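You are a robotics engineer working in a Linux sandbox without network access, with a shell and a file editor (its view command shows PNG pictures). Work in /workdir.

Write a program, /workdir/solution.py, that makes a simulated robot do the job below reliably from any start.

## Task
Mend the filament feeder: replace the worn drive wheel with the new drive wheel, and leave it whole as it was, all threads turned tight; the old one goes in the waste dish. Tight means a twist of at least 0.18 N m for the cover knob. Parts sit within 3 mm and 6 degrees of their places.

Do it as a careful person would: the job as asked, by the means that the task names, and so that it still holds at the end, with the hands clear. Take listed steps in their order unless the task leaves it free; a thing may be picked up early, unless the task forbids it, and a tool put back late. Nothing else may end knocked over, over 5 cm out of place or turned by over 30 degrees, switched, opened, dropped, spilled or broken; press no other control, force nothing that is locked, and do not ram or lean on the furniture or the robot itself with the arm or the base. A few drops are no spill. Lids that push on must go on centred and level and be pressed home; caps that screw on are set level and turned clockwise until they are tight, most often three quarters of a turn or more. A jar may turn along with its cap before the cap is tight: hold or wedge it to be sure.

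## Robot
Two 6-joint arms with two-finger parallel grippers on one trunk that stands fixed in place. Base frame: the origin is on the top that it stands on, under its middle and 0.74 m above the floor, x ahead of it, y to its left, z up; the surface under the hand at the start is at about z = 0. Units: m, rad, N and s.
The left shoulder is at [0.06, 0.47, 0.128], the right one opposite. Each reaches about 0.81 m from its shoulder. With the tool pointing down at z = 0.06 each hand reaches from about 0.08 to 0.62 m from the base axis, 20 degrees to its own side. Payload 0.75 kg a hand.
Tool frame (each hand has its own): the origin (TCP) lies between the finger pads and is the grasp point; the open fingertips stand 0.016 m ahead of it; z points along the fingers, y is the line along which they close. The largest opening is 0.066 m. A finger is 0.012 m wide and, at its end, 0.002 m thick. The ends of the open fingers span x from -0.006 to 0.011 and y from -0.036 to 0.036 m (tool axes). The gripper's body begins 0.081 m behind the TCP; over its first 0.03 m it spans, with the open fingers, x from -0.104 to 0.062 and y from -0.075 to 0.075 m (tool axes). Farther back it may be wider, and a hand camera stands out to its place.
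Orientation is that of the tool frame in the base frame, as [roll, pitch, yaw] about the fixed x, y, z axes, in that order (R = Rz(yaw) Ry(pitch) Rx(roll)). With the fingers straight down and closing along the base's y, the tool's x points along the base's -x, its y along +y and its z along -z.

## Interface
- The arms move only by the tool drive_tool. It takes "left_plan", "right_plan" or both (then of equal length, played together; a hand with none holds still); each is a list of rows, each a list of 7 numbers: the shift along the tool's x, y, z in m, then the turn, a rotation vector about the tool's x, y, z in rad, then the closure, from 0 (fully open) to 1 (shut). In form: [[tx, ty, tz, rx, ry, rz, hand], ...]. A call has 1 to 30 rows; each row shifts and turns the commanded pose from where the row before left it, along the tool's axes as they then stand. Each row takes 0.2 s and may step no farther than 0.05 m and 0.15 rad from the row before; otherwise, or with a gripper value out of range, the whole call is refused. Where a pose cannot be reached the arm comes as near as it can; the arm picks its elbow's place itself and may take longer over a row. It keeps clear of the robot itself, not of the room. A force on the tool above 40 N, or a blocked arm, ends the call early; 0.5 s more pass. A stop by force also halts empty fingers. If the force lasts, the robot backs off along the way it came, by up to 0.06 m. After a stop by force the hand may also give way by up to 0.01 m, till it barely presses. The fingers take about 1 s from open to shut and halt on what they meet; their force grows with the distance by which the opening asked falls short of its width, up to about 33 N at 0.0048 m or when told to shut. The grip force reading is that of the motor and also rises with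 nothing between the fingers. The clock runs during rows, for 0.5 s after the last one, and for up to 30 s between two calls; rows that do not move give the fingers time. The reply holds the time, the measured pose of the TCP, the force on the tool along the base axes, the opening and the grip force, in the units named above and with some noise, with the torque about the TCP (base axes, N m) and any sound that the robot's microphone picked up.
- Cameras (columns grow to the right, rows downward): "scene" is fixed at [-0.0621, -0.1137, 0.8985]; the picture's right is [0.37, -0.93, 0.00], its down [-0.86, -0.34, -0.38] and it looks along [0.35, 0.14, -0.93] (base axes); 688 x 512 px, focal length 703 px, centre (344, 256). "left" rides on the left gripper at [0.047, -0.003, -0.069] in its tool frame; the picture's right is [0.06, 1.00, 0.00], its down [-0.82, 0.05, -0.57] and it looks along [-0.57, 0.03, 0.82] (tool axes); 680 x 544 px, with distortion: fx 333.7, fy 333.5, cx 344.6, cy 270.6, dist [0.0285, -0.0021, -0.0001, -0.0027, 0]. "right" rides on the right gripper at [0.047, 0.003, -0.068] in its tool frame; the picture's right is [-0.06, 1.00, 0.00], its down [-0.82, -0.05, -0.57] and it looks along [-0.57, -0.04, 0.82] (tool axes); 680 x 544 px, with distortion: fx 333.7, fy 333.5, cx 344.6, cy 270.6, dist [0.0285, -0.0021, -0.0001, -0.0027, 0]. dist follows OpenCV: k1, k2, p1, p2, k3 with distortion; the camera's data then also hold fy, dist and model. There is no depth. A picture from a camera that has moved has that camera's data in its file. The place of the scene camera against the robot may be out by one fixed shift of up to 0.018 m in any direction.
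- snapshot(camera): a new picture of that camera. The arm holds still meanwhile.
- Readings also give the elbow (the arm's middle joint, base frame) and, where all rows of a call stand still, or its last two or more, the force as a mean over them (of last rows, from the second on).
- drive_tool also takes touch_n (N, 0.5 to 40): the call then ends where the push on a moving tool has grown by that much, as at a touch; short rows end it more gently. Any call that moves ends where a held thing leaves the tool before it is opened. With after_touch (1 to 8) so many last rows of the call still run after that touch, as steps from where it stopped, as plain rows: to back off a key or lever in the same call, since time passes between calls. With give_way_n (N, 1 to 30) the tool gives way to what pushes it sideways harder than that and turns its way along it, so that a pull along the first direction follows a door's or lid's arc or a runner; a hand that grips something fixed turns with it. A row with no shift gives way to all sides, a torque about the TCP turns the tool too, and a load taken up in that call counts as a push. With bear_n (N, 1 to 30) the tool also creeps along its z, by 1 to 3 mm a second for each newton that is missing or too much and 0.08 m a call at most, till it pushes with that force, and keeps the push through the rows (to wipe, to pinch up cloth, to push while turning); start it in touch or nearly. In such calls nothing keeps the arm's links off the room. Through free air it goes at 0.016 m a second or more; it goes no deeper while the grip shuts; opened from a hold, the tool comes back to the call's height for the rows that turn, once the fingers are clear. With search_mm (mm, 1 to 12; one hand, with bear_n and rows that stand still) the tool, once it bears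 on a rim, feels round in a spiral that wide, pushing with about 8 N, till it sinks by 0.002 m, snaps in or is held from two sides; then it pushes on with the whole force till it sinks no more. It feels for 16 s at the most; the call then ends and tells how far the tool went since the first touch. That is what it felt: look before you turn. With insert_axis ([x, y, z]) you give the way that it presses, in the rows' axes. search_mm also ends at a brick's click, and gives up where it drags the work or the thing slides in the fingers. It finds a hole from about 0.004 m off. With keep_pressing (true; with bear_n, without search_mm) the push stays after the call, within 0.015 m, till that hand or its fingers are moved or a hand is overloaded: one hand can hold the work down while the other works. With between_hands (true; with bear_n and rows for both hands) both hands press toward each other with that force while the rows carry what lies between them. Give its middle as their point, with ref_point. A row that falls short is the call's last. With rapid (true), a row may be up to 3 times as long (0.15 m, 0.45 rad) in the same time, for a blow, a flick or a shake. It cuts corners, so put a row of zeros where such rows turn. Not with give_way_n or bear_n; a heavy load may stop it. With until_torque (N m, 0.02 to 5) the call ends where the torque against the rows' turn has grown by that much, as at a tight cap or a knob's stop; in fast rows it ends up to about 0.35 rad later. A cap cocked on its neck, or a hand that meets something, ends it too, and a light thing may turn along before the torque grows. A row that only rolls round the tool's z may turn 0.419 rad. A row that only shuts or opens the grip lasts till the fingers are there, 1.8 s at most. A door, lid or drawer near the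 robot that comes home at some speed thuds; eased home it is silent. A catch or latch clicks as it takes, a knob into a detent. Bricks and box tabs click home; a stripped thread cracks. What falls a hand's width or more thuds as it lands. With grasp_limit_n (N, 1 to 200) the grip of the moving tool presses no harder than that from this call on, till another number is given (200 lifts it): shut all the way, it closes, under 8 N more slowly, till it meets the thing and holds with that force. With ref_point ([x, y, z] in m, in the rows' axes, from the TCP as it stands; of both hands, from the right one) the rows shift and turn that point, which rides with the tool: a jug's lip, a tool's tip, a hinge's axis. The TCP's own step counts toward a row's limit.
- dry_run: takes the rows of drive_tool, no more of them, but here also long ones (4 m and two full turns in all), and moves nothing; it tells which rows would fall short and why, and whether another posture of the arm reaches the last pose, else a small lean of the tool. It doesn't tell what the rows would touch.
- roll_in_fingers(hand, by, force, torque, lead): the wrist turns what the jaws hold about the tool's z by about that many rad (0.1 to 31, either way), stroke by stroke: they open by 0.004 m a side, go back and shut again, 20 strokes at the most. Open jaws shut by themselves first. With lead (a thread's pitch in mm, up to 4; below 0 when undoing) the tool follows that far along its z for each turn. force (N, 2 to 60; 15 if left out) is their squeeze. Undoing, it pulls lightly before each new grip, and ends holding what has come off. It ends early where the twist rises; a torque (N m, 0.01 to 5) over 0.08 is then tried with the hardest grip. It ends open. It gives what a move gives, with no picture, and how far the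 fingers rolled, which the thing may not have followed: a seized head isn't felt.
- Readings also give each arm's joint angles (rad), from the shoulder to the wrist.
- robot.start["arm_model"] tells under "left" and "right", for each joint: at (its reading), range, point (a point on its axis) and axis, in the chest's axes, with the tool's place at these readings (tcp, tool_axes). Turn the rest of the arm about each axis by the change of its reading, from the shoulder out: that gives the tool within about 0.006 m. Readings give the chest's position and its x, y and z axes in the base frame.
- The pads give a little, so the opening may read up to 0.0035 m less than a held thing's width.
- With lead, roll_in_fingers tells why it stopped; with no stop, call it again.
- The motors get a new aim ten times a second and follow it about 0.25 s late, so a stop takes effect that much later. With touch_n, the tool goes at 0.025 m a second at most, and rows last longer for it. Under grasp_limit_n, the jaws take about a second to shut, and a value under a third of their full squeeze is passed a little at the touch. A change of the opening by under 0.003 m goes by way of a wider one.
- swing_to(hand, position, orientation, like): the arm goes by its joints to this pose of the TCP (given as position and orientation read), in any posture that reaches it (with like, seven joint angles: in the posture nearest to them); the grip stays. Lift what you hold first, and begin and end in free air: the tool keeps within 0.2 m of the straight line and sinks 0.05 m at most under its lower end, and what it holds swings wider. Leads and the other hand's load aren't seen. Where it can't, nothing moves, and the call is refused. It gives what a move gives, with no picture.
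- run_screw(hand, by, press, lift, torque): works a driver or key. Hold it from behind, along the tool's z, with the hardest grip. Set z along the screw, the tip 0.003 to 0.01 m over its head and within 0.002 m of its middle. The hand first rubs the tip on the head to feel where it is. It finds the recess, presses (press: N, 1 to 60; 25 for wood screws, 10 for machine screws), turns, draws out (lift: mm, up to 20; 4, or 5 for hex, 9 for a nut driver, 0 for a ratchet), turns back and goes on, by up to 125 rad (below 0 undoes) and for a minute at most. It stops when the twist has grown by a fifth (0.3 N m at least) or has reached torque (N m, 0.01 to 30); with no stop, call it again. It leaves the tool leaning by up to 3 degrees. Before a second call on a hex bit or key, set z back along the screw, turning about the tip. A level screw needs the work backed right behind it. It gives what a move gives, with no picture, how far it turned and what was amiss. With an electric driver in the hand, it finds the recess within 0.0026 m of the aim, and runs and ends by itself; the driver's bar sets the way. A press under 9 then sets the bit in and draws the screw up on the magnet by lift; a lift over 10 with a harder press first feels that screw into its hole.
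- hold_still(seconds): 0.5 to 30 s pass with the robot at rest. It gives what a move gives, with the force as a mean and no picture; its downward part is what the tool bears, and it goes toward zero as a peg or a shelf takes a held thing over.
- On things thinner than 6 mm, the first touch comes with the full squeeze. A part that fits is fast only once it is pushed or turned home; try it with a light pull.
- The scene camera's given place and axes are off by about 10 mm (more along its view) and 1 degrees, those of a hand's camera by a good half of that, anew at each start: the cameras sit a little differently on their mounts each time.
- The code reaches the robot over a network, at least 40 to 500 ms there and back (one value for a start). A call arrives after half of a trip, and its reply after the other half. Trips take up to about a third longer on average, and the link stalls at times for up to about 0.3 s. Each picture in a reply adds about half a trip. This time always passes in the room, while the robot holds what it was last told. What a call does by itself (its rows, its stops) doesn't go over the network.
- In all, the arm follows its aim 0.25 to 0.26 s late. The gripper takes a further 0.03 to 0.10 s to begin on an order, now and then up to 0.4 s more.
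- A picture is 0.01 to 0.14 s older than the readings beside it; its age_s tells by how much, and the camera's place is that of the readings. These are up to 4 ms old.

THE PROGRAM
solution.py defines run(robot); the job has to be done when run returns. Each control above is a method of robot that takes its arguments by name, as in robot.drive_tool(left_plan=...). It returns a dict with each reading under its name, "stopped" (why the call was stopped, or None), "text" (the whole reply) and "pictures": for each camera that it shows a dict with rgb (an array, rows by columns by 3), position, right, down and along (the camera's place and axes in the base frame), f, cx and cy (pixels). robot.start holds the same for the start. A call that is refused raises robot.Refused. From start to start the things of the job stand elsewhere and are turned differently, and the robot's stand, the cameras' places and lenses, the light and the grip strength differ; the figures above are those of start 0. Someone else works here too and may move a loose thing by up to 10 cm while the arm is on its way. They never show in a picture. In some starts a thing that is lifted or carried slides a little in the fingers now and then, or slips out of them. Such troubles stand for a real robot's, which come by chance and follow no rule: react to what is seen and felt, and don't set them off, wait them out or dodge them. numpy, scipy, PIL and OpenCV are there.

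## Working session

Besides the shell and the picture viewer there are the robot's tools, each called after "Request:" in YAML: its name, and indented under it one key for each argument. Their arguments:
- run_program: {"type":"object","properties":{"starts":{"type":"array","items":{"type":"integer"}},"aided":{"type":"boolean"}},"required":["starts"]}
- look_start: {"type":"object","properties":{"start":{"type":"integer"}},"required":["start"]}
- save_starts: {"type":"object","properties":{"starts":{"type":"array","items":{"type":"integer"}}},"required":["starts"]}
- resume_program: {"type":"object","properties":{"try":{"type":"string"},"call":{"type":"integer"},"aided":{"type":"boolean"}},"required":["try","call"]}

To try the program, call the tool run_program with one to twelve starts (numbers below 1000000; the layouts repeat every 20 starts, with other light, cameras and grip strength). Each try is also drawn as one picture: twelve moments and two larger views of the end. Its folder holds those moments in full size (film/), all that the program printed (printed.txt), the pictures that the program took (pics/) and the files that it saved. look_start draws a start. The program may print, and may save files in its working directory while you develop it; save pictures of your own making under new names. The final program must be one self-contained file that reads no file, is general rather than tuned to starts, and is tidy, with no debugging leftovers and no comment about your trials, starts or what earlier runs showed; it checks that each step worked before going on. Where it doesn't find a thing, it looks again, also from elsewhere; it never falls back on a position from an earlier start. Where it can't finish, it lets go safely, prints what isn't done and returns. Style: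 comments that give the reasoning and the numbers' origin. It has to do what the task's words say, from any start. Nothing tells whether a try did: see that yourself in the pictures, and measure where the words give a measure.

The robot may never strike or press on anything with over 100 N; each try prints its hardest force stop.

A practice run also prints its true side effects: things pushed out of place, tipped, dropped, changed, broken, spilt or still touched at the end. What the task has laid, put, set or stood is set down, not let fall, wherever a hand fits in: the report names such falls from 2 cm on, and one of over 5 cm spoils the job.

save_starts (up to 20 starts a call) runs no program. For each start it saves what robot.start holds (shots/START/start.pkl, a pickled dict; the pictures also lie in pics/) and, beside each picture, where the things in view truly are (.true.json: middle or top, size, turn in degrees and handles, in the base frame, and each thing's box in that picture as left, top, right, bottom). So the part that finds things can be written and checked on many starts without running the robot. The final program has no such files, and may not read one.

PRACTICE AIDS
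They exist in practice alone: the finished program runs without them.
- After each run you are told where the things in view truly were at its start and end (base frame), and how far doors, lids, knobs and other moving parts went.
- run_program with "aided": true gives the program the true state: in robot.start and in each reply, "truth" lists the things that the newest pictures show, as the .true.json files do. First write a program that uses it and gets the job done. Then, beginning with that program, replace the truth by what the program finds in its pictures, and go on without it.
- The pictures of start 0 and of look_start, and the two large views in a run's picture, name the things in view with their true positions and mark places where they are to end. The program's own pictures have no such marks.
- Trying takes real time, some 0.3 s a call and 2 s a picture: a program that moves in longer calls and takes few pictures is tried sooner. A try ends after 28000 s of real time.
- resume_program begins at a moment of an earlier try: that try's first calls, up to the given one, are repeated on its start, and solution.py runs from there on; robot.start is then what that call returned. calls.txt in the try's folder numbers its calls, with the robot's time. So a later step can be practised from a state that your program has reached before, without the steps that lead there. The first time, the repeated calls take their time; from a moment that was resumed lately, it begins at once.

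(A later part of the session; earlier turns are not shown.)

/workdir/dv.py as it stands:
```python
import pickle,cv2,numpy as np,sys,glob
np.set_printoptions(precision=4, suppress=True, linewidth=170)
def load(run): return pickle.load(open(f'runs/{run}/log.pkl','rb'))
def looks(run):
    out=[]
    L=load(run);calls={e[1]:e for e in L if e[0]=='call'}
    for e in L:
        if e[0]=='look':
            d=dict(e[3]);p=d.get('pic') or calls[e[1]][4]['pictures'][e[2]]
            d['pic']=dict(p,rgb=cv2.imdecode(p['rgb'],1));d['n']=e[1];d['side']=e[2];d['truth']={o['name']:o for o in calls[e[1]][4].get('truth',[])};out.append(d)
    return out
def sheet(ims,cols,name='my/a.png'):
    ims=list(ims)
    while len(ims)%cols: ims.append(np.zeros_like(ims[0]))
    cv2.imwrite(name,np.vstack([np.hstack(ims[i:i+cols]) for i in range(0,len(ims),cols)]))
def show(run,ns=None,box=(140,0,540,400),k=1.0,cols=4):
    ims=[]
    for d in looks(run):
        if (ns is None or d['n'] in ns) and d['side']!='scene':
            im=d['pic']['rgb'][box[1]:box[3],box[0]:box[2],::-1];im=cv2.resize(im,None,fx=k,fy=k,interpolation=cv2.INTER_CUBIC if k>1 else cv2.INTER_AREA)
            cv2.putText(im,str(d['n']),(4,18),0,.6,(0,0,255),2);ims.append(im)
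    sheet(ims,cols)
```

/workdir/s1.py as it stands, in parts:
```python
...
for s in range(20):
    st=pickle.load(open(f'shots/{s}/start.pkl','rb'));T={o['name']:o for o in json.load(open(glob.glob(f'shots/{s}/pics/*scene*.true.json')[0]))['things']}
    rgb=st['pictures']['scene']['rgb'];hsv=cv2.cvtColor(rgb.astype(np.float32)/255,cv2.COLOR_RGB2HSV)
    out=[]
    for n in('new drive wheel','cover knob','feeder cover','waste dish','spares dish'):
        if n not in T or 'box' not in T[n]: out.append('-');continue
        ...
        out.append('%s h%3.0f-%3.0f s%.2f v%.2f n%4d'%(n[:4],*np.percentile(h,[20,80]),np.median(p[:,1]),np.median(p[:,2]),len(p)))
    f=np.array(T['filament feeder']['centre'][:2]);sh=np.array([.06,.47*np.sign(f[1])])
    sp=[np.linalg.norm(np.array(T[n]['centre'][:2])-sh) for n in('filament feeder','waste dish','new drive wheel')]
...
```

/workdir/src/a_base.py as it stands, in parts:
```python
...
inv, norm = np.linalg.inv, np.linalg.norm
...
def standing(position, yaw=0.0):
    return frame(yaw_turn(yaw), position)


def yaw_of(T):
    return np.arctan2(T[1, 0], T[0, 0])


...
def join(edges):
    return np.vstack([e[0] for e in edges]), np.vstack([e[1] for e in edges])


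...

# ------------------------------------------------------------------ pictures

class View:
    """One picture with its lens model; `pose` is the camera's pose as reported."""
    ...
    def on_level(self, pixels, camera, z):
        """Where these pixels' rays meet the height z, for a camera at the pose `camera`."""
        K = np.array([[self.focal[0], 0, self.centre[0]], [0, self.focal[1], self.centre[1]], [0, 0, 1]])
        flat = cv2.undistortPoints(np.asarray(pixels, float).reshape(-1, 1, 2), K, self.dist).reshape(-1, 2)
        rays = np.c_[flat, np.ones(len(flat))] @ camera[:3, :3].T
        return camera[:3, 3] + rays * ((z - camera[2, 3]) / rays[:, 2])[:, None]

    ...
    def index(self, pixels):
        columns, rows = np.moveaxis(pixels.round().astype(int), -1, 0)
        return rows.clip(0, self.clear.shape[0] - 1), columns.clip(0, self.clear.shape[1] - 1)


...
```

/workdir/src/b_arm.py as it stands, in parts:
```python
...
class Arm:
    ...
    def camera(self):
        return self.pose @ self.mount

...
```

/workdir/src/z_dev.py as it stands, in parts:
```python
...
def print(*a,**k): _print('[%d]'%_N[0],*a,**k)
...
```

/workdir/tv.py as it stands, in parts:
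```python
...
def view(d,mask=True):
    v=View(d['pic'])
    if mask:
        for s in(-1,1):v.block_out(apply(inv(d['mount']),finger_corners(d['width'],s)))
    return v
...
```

View /workdir/my/a.png

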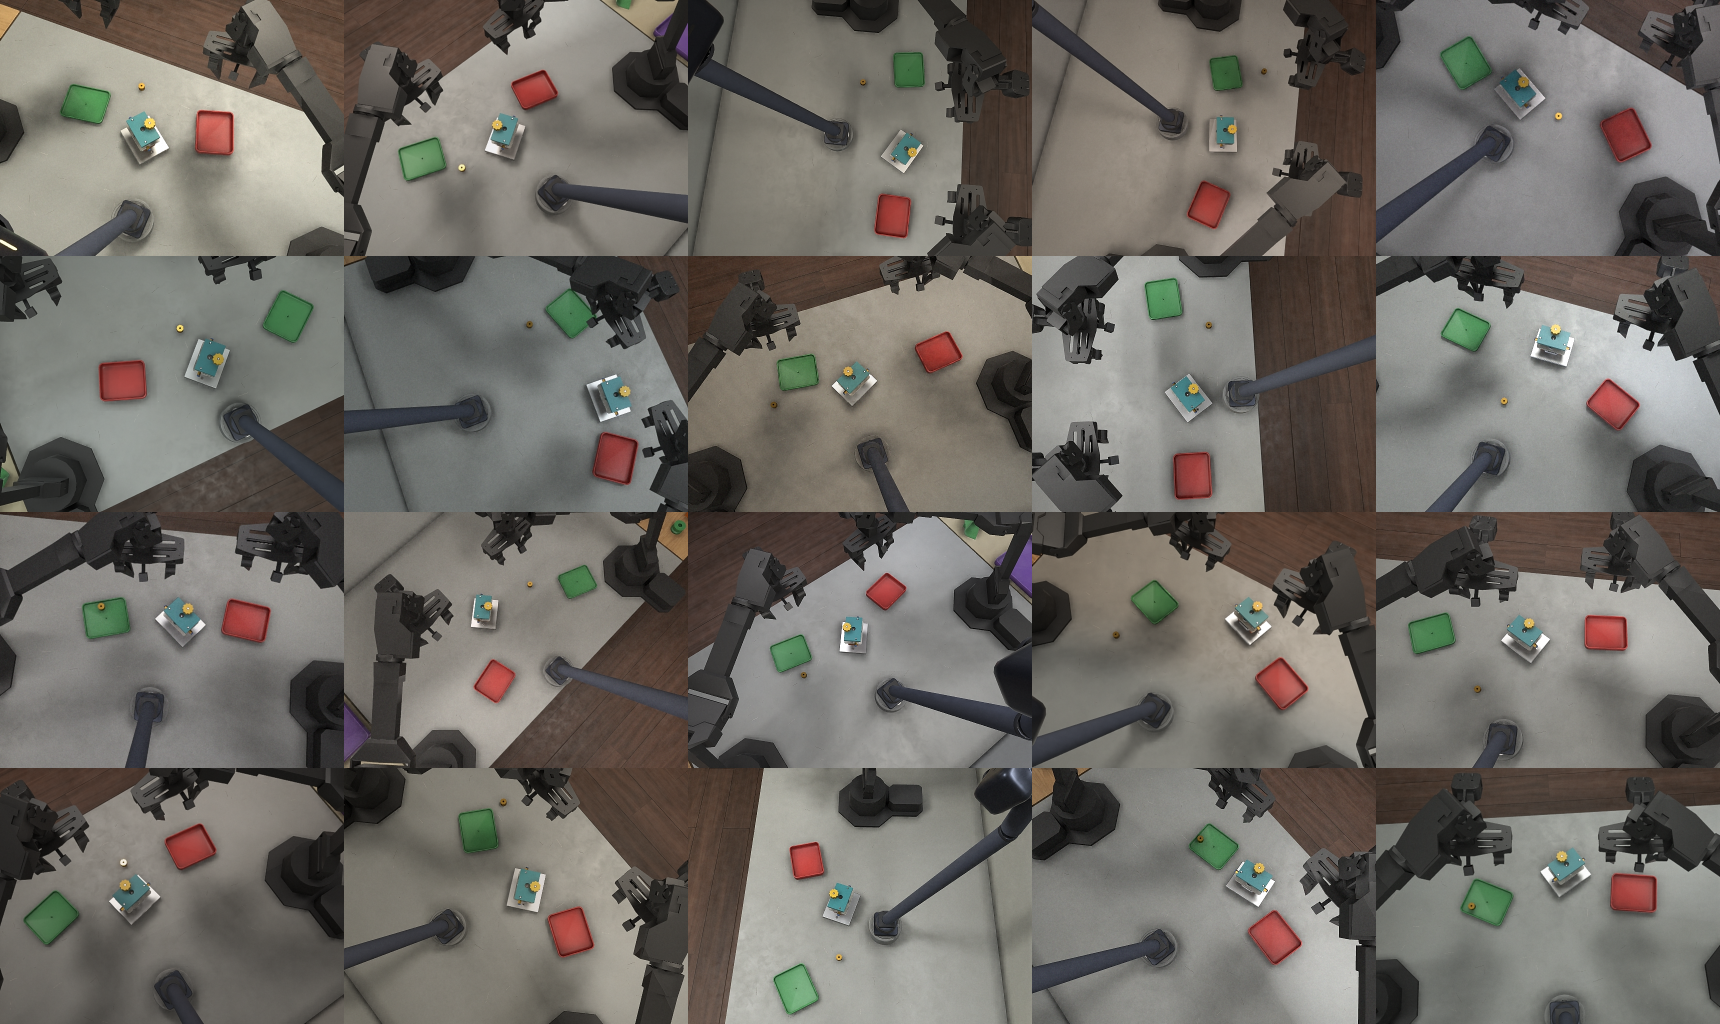

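```bash
cd /workdir && git init -q 2>/dev/null; mkdir -p old && cp -r src old/src_0 && rm src/c_try.py && cat >> src/a_base.py <<'E'


# ------------------------------------------------------------------ colours

# Hues in degrees, once the table is taken for grey; they keep within 15 degrees in any light.
RED, YELLOW, GREEN, TEAL, DULL = 0, 42, 125, 182, None


def tints(view):
    """Hue, saturation and brightness of each pixel against the table, the palest large surface."""
    top = view.img.max(2)
    pale = top - view.img.min(2) < 0.25 * top
    table = np.median(view.img[pale & (top >= np.median(top[pale]))], axis=0)
    return cv2.split(cv2.cvtColor(view.img / table, cv2.COLOR_RGB2HSV))


def patches(view, camera, hue, z):
    """The patches of one hue, laid out at the height z: (pose, length, width) of each."""
    hues, saturation, brightness = tints(view)
    if hue is DULL:     # no hue to go by: whatever is darker than the table round it
        reach = int(0.05 * view.focal[0] / (camera[2, 3] - z)) | 1
        around = cv2.medianBlur(np.clip(100 * brightness, 0, 255).astype(np.uint8), min(reach, 201)) / 100
        mask = (brightness < 0.8 * around) & (saturation < 0.3)
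    else:
        tolerance, least = {RED: (11, 0.42), YELLOW: (18, 0.35)}.get(hue, (24, 0.2))
        mask = (np.abs((hues - hue + 180) % 360 - 180) < tolerance) & (saturation > least) & (brightness > 0.15)
    mask = cv2.morphologyEx((mask * view.clear).astype(np.uint8), cv2.MORPH_OPEN, np.ones((2, 2)))
    mask = cv2.morphologyEx(mask, cv2.MORPH_CLOSE, np.ones((3, 3)))
    found = []
    for outline in cv2.findContours(mask, cv2.RETR_EXTERNAL, cv2.CHAIN_APPROX_SIMPLE)[0]:
        if cv2.contourArea(outline) >= 12:
            flat = view.on_level(cv2.convexHull(outline), camera, z)[:, :2]
            middle, (length, width), angle = cv2.minAreaRect(flat.astype(np.float32))
            yaw = np.radians(angle) + (np.pi / 2 if width > length else 0)
            found.append((standing((*middle, 0), yaw), max(length, width), min(length, width)))
    return found
E
cat > s2.py <<'E'
from tv import *
import json
for s in range(20):
    st=pickle.load(open(f'shots/{s}/start.pkl','rb'));T={o['name']:o for o in json.load(open(glob.glob(f'shots/{s}/pics/*scene*.true.json')[0]))['things']}
    v=View(st['pictures']['scene']);print('start',s)
    for n,hue,z in(('feeder cover',TEAL,.083),('cover knob',YELLOW,.093),('new drive wheel',YELLOW,.008),('waste dish',RED,.018),('spares dish',GREEN,.011),('new drive wheel',DULL,.008)):
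        P=[p for p in patches(v,v.pose,hue,z) if abs(p[0][1,3])<.45 and -.05<p[0][0,3]<.5 and p[1]>.008]
        c=np.array(T[n]['centre'][:2]);P.sort(key=lambda p:norm(p[0][:2,3]-c))
        print('  ',n[:9],hue,len(P),' ; '.join('%s %.0fx%.0f %.0f'%(((p[0][:2,3]-c)*1000).round(),p[1]*1000,p[2]*1000,(np.degrees(yaw_of(p[0]))-T[n]['yaw']+90)%180-90) for p in P[:4]))
E
python3 s2.py
```

```text
start 0
   feeder co 182 1 [11. 16.] 85x54 -1
   cover kno 42 3 [12. 14.] 28x26 -30 ; [-47.  -5.] 11x7 -86 ; [101.  75.] 21x16 -30
   new drive 42 3 [14. 17.] 23x17 71 ; [-84. -51.] 31x29 71 ; [-149.  -72.] 13x8 15
   waste dis 0 1 [ 9. 13.] 124x100 0
   spares di 125 1 [12. 19.] 125x104 -0
   new drive None 22 [ 1. 15.] 10x10 -18 ; [-98. -50.] 37x15 -20 ; [-138.  -20.] 65x18 -83 ; [-144.  -78.] 50x25 44
start 1
   feeder co 182 1 [-8. -0.] 82x52 1
   cover kno 42 2 [-7.  1.] 27x24 19 ; [-42. 144.] 13x5 -39
   new drive 42 2 [-16.   3.] 14x6 -4 ; [  23. -155.] 30x27 54
   waste dis 0 1 [-9.  5.] 121x104 1
   spares di 125 1 [-10.   3.] 121x101 0
   new drive None 29 [-21.   6.] 8x6 -37 ; [39. 87.] 117x15 -16 ; [ -26. -121.] 43x15 -57 ; [  10. -144.] 18x6 -42
start 2
   feeder co 182 1 [-1. -7.] 83x53 0
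   cover kno 42 2 [-0. -7.] 25x25 -53 ; [-164.  190.] 18x16 81
   new drive 42 2 [-4. -7.] 19x18 -58 ; [ 176. -223.] 27x27 -12
   waste dis 0 1 [ 3. -9.] 121x101 1
   spares di 125 1 [-5. -5.] 124x102 1
   new drive None 54 [  6. -13.] 15x7 45 ; [93. 48.] 41x3 80 ; [ -62. -155.] 56x17 -24 ; [ -43. -169.] 25x8 -60
start 3
   feeder co 182 1 [-22.   7.] 82x52 -2
   cover kno 42 2 [-23.   7.] 27x26 -38 ; [ 55. 208.] 20x14 -28
   new drive 42 2 [-18.   7.] 22x15 -60 ; [-103. -213.] 29x29 -70
   waste dis 0 1 [-28.   8.] 119x99 -1
   spares di 125 1 [-19.   9.] 124x101 -1
   new drive None 44 [-96.  -4.] 80x8 -25 ; [95. 53.] 16x9 19 ; [109. -13.] 81x48 44 ; [67. 89.] 46x35 57
start 4
   feeder co 182 1 [-4. 11.] 83x53 0
   cover kno 42 2 [-3. 11.] 26x25 50 ; [ -28. -107.] 17x16 -40
   new drive 42 2 [-1.  9.] 19x17 32 ; [ 27. 138.] 29x28 -58
   waste dis 0 1 [1. 8.] 121x102 1
   spares di 125 1 [-6. 13.] 125x103 1
   new drive None 52 [-14.   7.] 13x7 -79 ; [-23.  73.] 83x7 -18 ; [31. 79.] 29x7 72 ; [-15.  94.] 15x15 -21
start 5
   feeder co 182 1 [ 19. -32.] 84x54 0
   cover kno 42 2 [ 18. -33.] 28x26 -24 ; [127.  17.] 18x16 20
   new drive 42 2 [ 21. -35.] 20x18 25 ; [-99. -90.] 31x28 -19
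   waste dis 0 1 [ 18. -32.] 121x102 -0
   spares di 125 1 [ 18. -40.] 127x103 -1
   new drive None 23 [-63. -23.] 97x6 5 ; [-85. -73.] 15x14 -78 ; [-139.  -14.] 87x10 -85 ; [-121. -104.] 62x8 5
start 6
   feeder co 182 1 [24. -3.] 81x56 -1
   cover kno 42 2 [27. -3.] 28x26 70 ; [-131.  250.] 18x14 -20
   new drive 42 2 [25.  3.] 19x16 -0 ; [ 198. -275.] 31x28 -90
   waste dis 0 1 [22. -7.] 122x104 -0
   spares di 125 1 [27.  0.] 123x107 -1
   new drive None 32 [ 96. -25.] 116x12 39 ; [191.  60.] 32x27 -5 ; [204. -57.] 52x26 -53 ; [161. 141.] 127x36 79
start 7
   feeder co 182 1 [-25. -11.] 81x53 -0
   cover kno 42 2 [-25. -11.] 26x24 45 ; [-53. 208.] 17x15 -46
   new drive 42 2 [-26. -14.] 18x17 62 ; [   5. -255.] 28x26 -27
   waste dis 0 1 [-24. -10.] 123x100 0
   spares di 125 1 [-28. -13.] 120x101 0
   new drive None 38 [  -4. -106.] 108x14 76 ; [169. -51.] 52x25 -2 ; [179. -13.] 40x34 52 ; [174.  47.] 29x26 -59
start 8
   feeder co 182 1 [-6.  7.] 84x54 -2
   cover kno 42 2 [-7.  8.] 27x26 -29 ; [ -60. -165.] 17x15 -40
   new drive 42 2 [-15.   6.] 19x17 49 ; [ 44. 196.] 30x29 60
   waste dis 0 1 [ 1. 13.] 123x102 -2
   spares di 125 1 [-15.   0.] 125x103 -2
   new drive None 41 [-24.  14.] 11x5 16 ; [ 83. -60.] 143x71 18 ; [ -38. -157.] 119x20 -40 ; [ 17. 194.] 97x10 87
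start 9
   feeder co 182 1 [ 3. 32.] 81x57 -1
   cover kno 42 2 [ 5. 31.] 28x25 -74 ; [-224.  106.] 17x16 -72
   new drive 42 2 [-1. 36.] 19x17 -67 ; [251. -47.] 31x27 -69
   waste dis 0 1 [-1. 26.] 122x103 0
   spares di 125 1 [ 4. 42.] 127x106 0
   new drive None 23 [-15.  33.] 16x10 15 ; [137. -55.] 111x21 5 ; [-164.   28.] 80x78 -86 ; [-179.  -28.] 53x9 86
start 10
   feeder co 182 1 [-8. 26.] 82x54 0
   cover kno 42 2 [-7. 25.] 27x25 -44 ; [-21. 243.] 18x15 -42
   new drive 42 2 [-6. 31.] 20x17 29 ; [   8. -208.] 30x28 27
   waste dis 0 1 [-10.  27.] 120x101 -0
   spares di 125 1 [-10.  29.] 122x103 -0
   new drive None 49 [-70. -53.] 11x4 -23 ; [-91.   4.] 101x9 -53 ; [108. -24.] 59x39 -81 ; [120.  -2.] 20x7 -63
start 11
   feeder co 182 1 [-11.  -8.] 82x51 -0
   cover kno 42 2 [-11.  -9.] 27x25 51 ; [ -55. -155.] 19x15 4
   new drive 42 2 [-11.  -5.] 21x16 -66 ; [ 36. 157.] 30x28 -19
   waste dis 0 1 [ -7. -10.] 116x97 -0
   spares di 125 1 [-10.   0.] 119x100 0
   new drive None 41 [-15. 160.] 98x8 -71 ; [155. -55.] 18x5 54 ; [ 14. 167.] 32x20 -29 ; [170.   5.] 109x56 2
start 12
   feeder co 182 1 [ -4. -16.] 84x53 -0
   cover kno 42 2 [ -4. -17.] 27x24 4 ; [-48. 175.] 17x15 7
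   new drive 42 3 [  0. -15.] 19x16 75 ; [ -18. -214.] 8x7 -19 ; [  49. -226.] 30x26 72
   waste dis 0 1 [-10. -16.] 125x102 -2
   spares di 125 1 [ -2. -16.] 121x103 -1
   new drive None 27 [44. 18.] 48x8 4 ; [ 27. -52.] 17x6 10 ; [ -39. -183.] 89x9 -23 ; [  46. -194.] 57x7 71
start 13
   feeder co 182 1 [-20.  -1.] 80x56 -0
   cover kno 42 3 [-17.  -1.] 29x25 -45 ; [-73. -33.] 9x5 -45 ; [-280.  285.] 19x15 -13
   new drive 42 3 [-13.   3.] 21x17 87 ; [ 214. -345.] 10x6 55 ; [ 275. -311.] 32x27 55
   waste dis 0 1 [-21.   1.] 119x101 -1
   spares di 125 1 [-15.  -1.] 123x102 -1
   new drive None 29 [-22.  -3.] 13x5 -32 ; [86. -8.] 80x9 -81 ; [ 72. -57.] 9x4 -78 ; [110. -94.] 93x14 6
start 14
   feeder co 182 1 [-4. 16.] 83x55 -1
   cover kno 42 3 [-4. 15.] 29x25 -35 ; [-63.  -7.] 8x7 -52 ; [-191.  125.] 18x16 -6
   new drive 42 3 [-5. 20.] 19x17 -52 ; [ 135. -125.] 9x7 82 ; [ 200. -101.] 31x28 -81
   waste dis 0 1 [-8. 14.] 121x104 -1
   spares di 125 1 [-3. 21.] 124x105 -1
   new drive None 36 [-118.  -31.] 65x22 56 ; [ 107. -100.] 140x74 -8 ; [124. -93.] 71x24 -29 ; [-129.  -93.] 75x26 86
start 15
   feeder co 182 1 [ 7. -2.] 79x54 1
   cover kno 42 1 [ 8. -2.] 27x25 48
   new drive 42 1 [-51.  28.] 30x27 -71
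   waste dis 0 1 [ 6. -1.] 120x102 1
   spares di 125 1 [ 4. -4.] 120x102 -0
   new drive None 31 [-7.  1.] 13x8 36 ; [-69.  27.] 29x22 56 ; [-106.    6.] 51x10 62 ; [-87.  87.] 19x3 -31
start 16
   feeder co 182 1 [2. 5.] 79x50 0
   cover kno 42 2 [2. 6.] 25x23 12 ; [ 76. 226.] 19x15 13
   new drive 42 2 [-1.  0.] 21x17 56 ; [ -82. -242.] 27x26 55
   waste dis 0 1 [ 3. 11.] 116x98 1
   spares di 125 1 [ 2. -1.] 119x98 1
   new drive None 44 [-12.  -3.] 17x8 -77 ; [ 73. -21.] 79x44 63 ; [49. 67.] 37x24 -35 ; [105.  29.] 16x14 -35
start 17
   feeder co 182 1 [-7. -6.] 85x56 -0
   cover kno 42 3 [-5. -8.] 28x27 18 ; [-24.  54.] 9x6 81 ; [-27. 187.] 16x16 20
   new drive 42 3 [-4. -1.] 17x17 48 ; [  -1. -146.] 10x7 -71 ; [  20. -213.] 30x30 46
   waste dis 0 1 [ -6. -10.] 129x103 -1
   spares di 125 1 [-0.  0.] 124x103 -1
   new drive None 12 [-12.   8.] 17x9 -8 ; [ 79. 108.] 142x70 31 ; [ -27. -137.] 144x72 -13 ; [   5. -147.] 41x14 -63
start 18
   feeder co 182 1 [11. -3.] 83x58 -2
   cover kno 42 2 [13. -2.] 30x27 -86 ; [-53. 164.] 16x15 -57
   new drive 42 2 [19.  7.] 18x17 -7 ; [  92. -177.] 33x30 -36
   waste dis 0 1 [ 7. -7.] 123x104 -2
   spares di 125 1 [15.  1.] 125x106 -1
   new drive None 29 [-17. -67.] 89x14 50 ; [159.  64.] 69x33 -30 ; [180. -30.] 52x33 -41 ; [  17. -196.] 69x14 50
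start 19
   feeder co 182 1 [-25. -15.] 80x53 0
   cover kno 42 2 [-25. -15.] 28x25 54 ; [-137.  210.] 16x15 -78
   new drive 42 3 [-23. -17.] 17x17 -58 ; [  38. -244.] 8x7 75 ; [ 100. -265.] 30x27 74
   waste dis 0 1 [-24. -14.] 120x101 1
   spares di 125 1 [-26. -19.] 119x99 1
   new drive None 45 [-63. -53.] 120x47 -13 ; [88. -9.] 55x29 86 ; [98. 21.] 21x11 -15 ; [72. 94.] 51x25 33
```

```bash
cd /workdir && cat > s3.py <<'E'
from tv import *
import json
ims=[]
for s in range(20):
    st=pickle.load(open(f'shots/{s}/start.pkl','rb'));T={o['name']:o for o in json.load(open(glob.glob(f'shots/{s}/pics/*scene*.true.json')[0]))['things']}
    l,t,r,b=T['new drive wheel']['box'];cx,cy=(l+r)//2,(t+b)//2
    ims.append(cv2.resize(st['pictures']['scene']['rgb'][cy-20:cy+20,cx-20:cx+20,::-1],None,fx=5,fy=5,interpolation=cv2.INTER_NEAREST))
sheet(ims,7)
E
python3 s3.py
```

```text
(no output)
```

View /workdir/my/a.png

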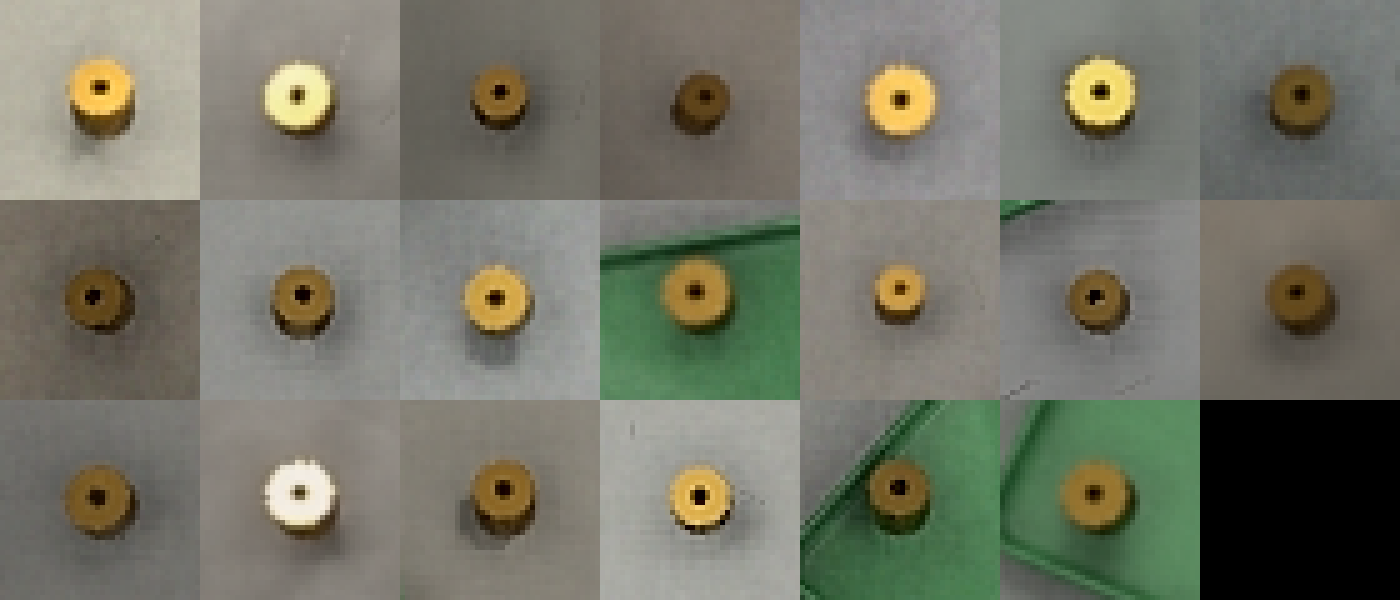

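```bash
cd /workdir && python3 - <<'E'
s=open('src/a_base.py').read()
old=s[s.index("    if hue is DULL:"):s.index("    else:\n        tolerance")]
new='''    if hue is ANY:      # no hue to go by: whatever is lighter or darker than what lies round it
        reach = int(0.06 * view.focal[0] / (camera[2, 3] - z)) | 1
        around = cv2.medianBlur(np.clip(100 * brightness, 1, 255).astype(np.uint8), min(reach, 201)) / 100
        mask = (brightness < 0.78 * around) | (brightness > 1.3 * around)
'''
s=s.replace(old,new).replace("TEAL, DULL = ","TEAL, ANY = ")
open('src/a_base.py','w').write(s)
E
cat > s2.py <<'E'
from tv import *
import json
for s in range(20):
    st=pickle.load(open(f'shots/{s}/start.pkl','rb'));T={o['name']:o for o in json.load(open(glob.glob(f'shots/{s}/pics/*scene*.true.json')[0]))['things']}
    v=View(st['pictures']['scene'])
    for n,hue,z in(('new drive wheel',ANY,.008),):
        f=np.array(T['filament feeder']['centre'][:2])
        P=[p for p in patches(v,v.pose,hue,z) if abs(p[0][1,3])<.4 and .0<p[0][0,3]<.45 and .013<p[2]<.025 and p[1]<.03 and norm(p[0][:2,3]-f)>.09]
        c=np.array(T[n]['centre'][:2]);P.sort(key=lambda p:norm(p[0][:2,3]-c))
        print(s,len(P),' ; '.join('%s %.0fx%.0f'%(((p[0][:2,3]-c)*1000).round(),p[1]*1000,p[2]*1000) for p in P[:4]))
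E
python3 s2.py
```

```text
0 1 [ 9. 13.] 26x16
1 1 [-11.   3.] 24x20
2 1 [ 356. -401.] 16x13
3 1 [-18.   4.] 21x17
4 1 [-3.  7.] 24x17
5 1 [ 20. -34.] 23x18
6 0 
7 0 
8 1 [ 319. -151.] 22x19
9 1 [-6. 33.] 27x18
10 1 [158. 116.] 21x14
11 1 [-13.  -3.] 21x16
12 0 
13 0 
14 0 
15 1 [ 3. -1.] 29x18
16 1 [105.  28.] 17x15
17 1 [-10.   5.] 18x13
18 0 
19 0 
```

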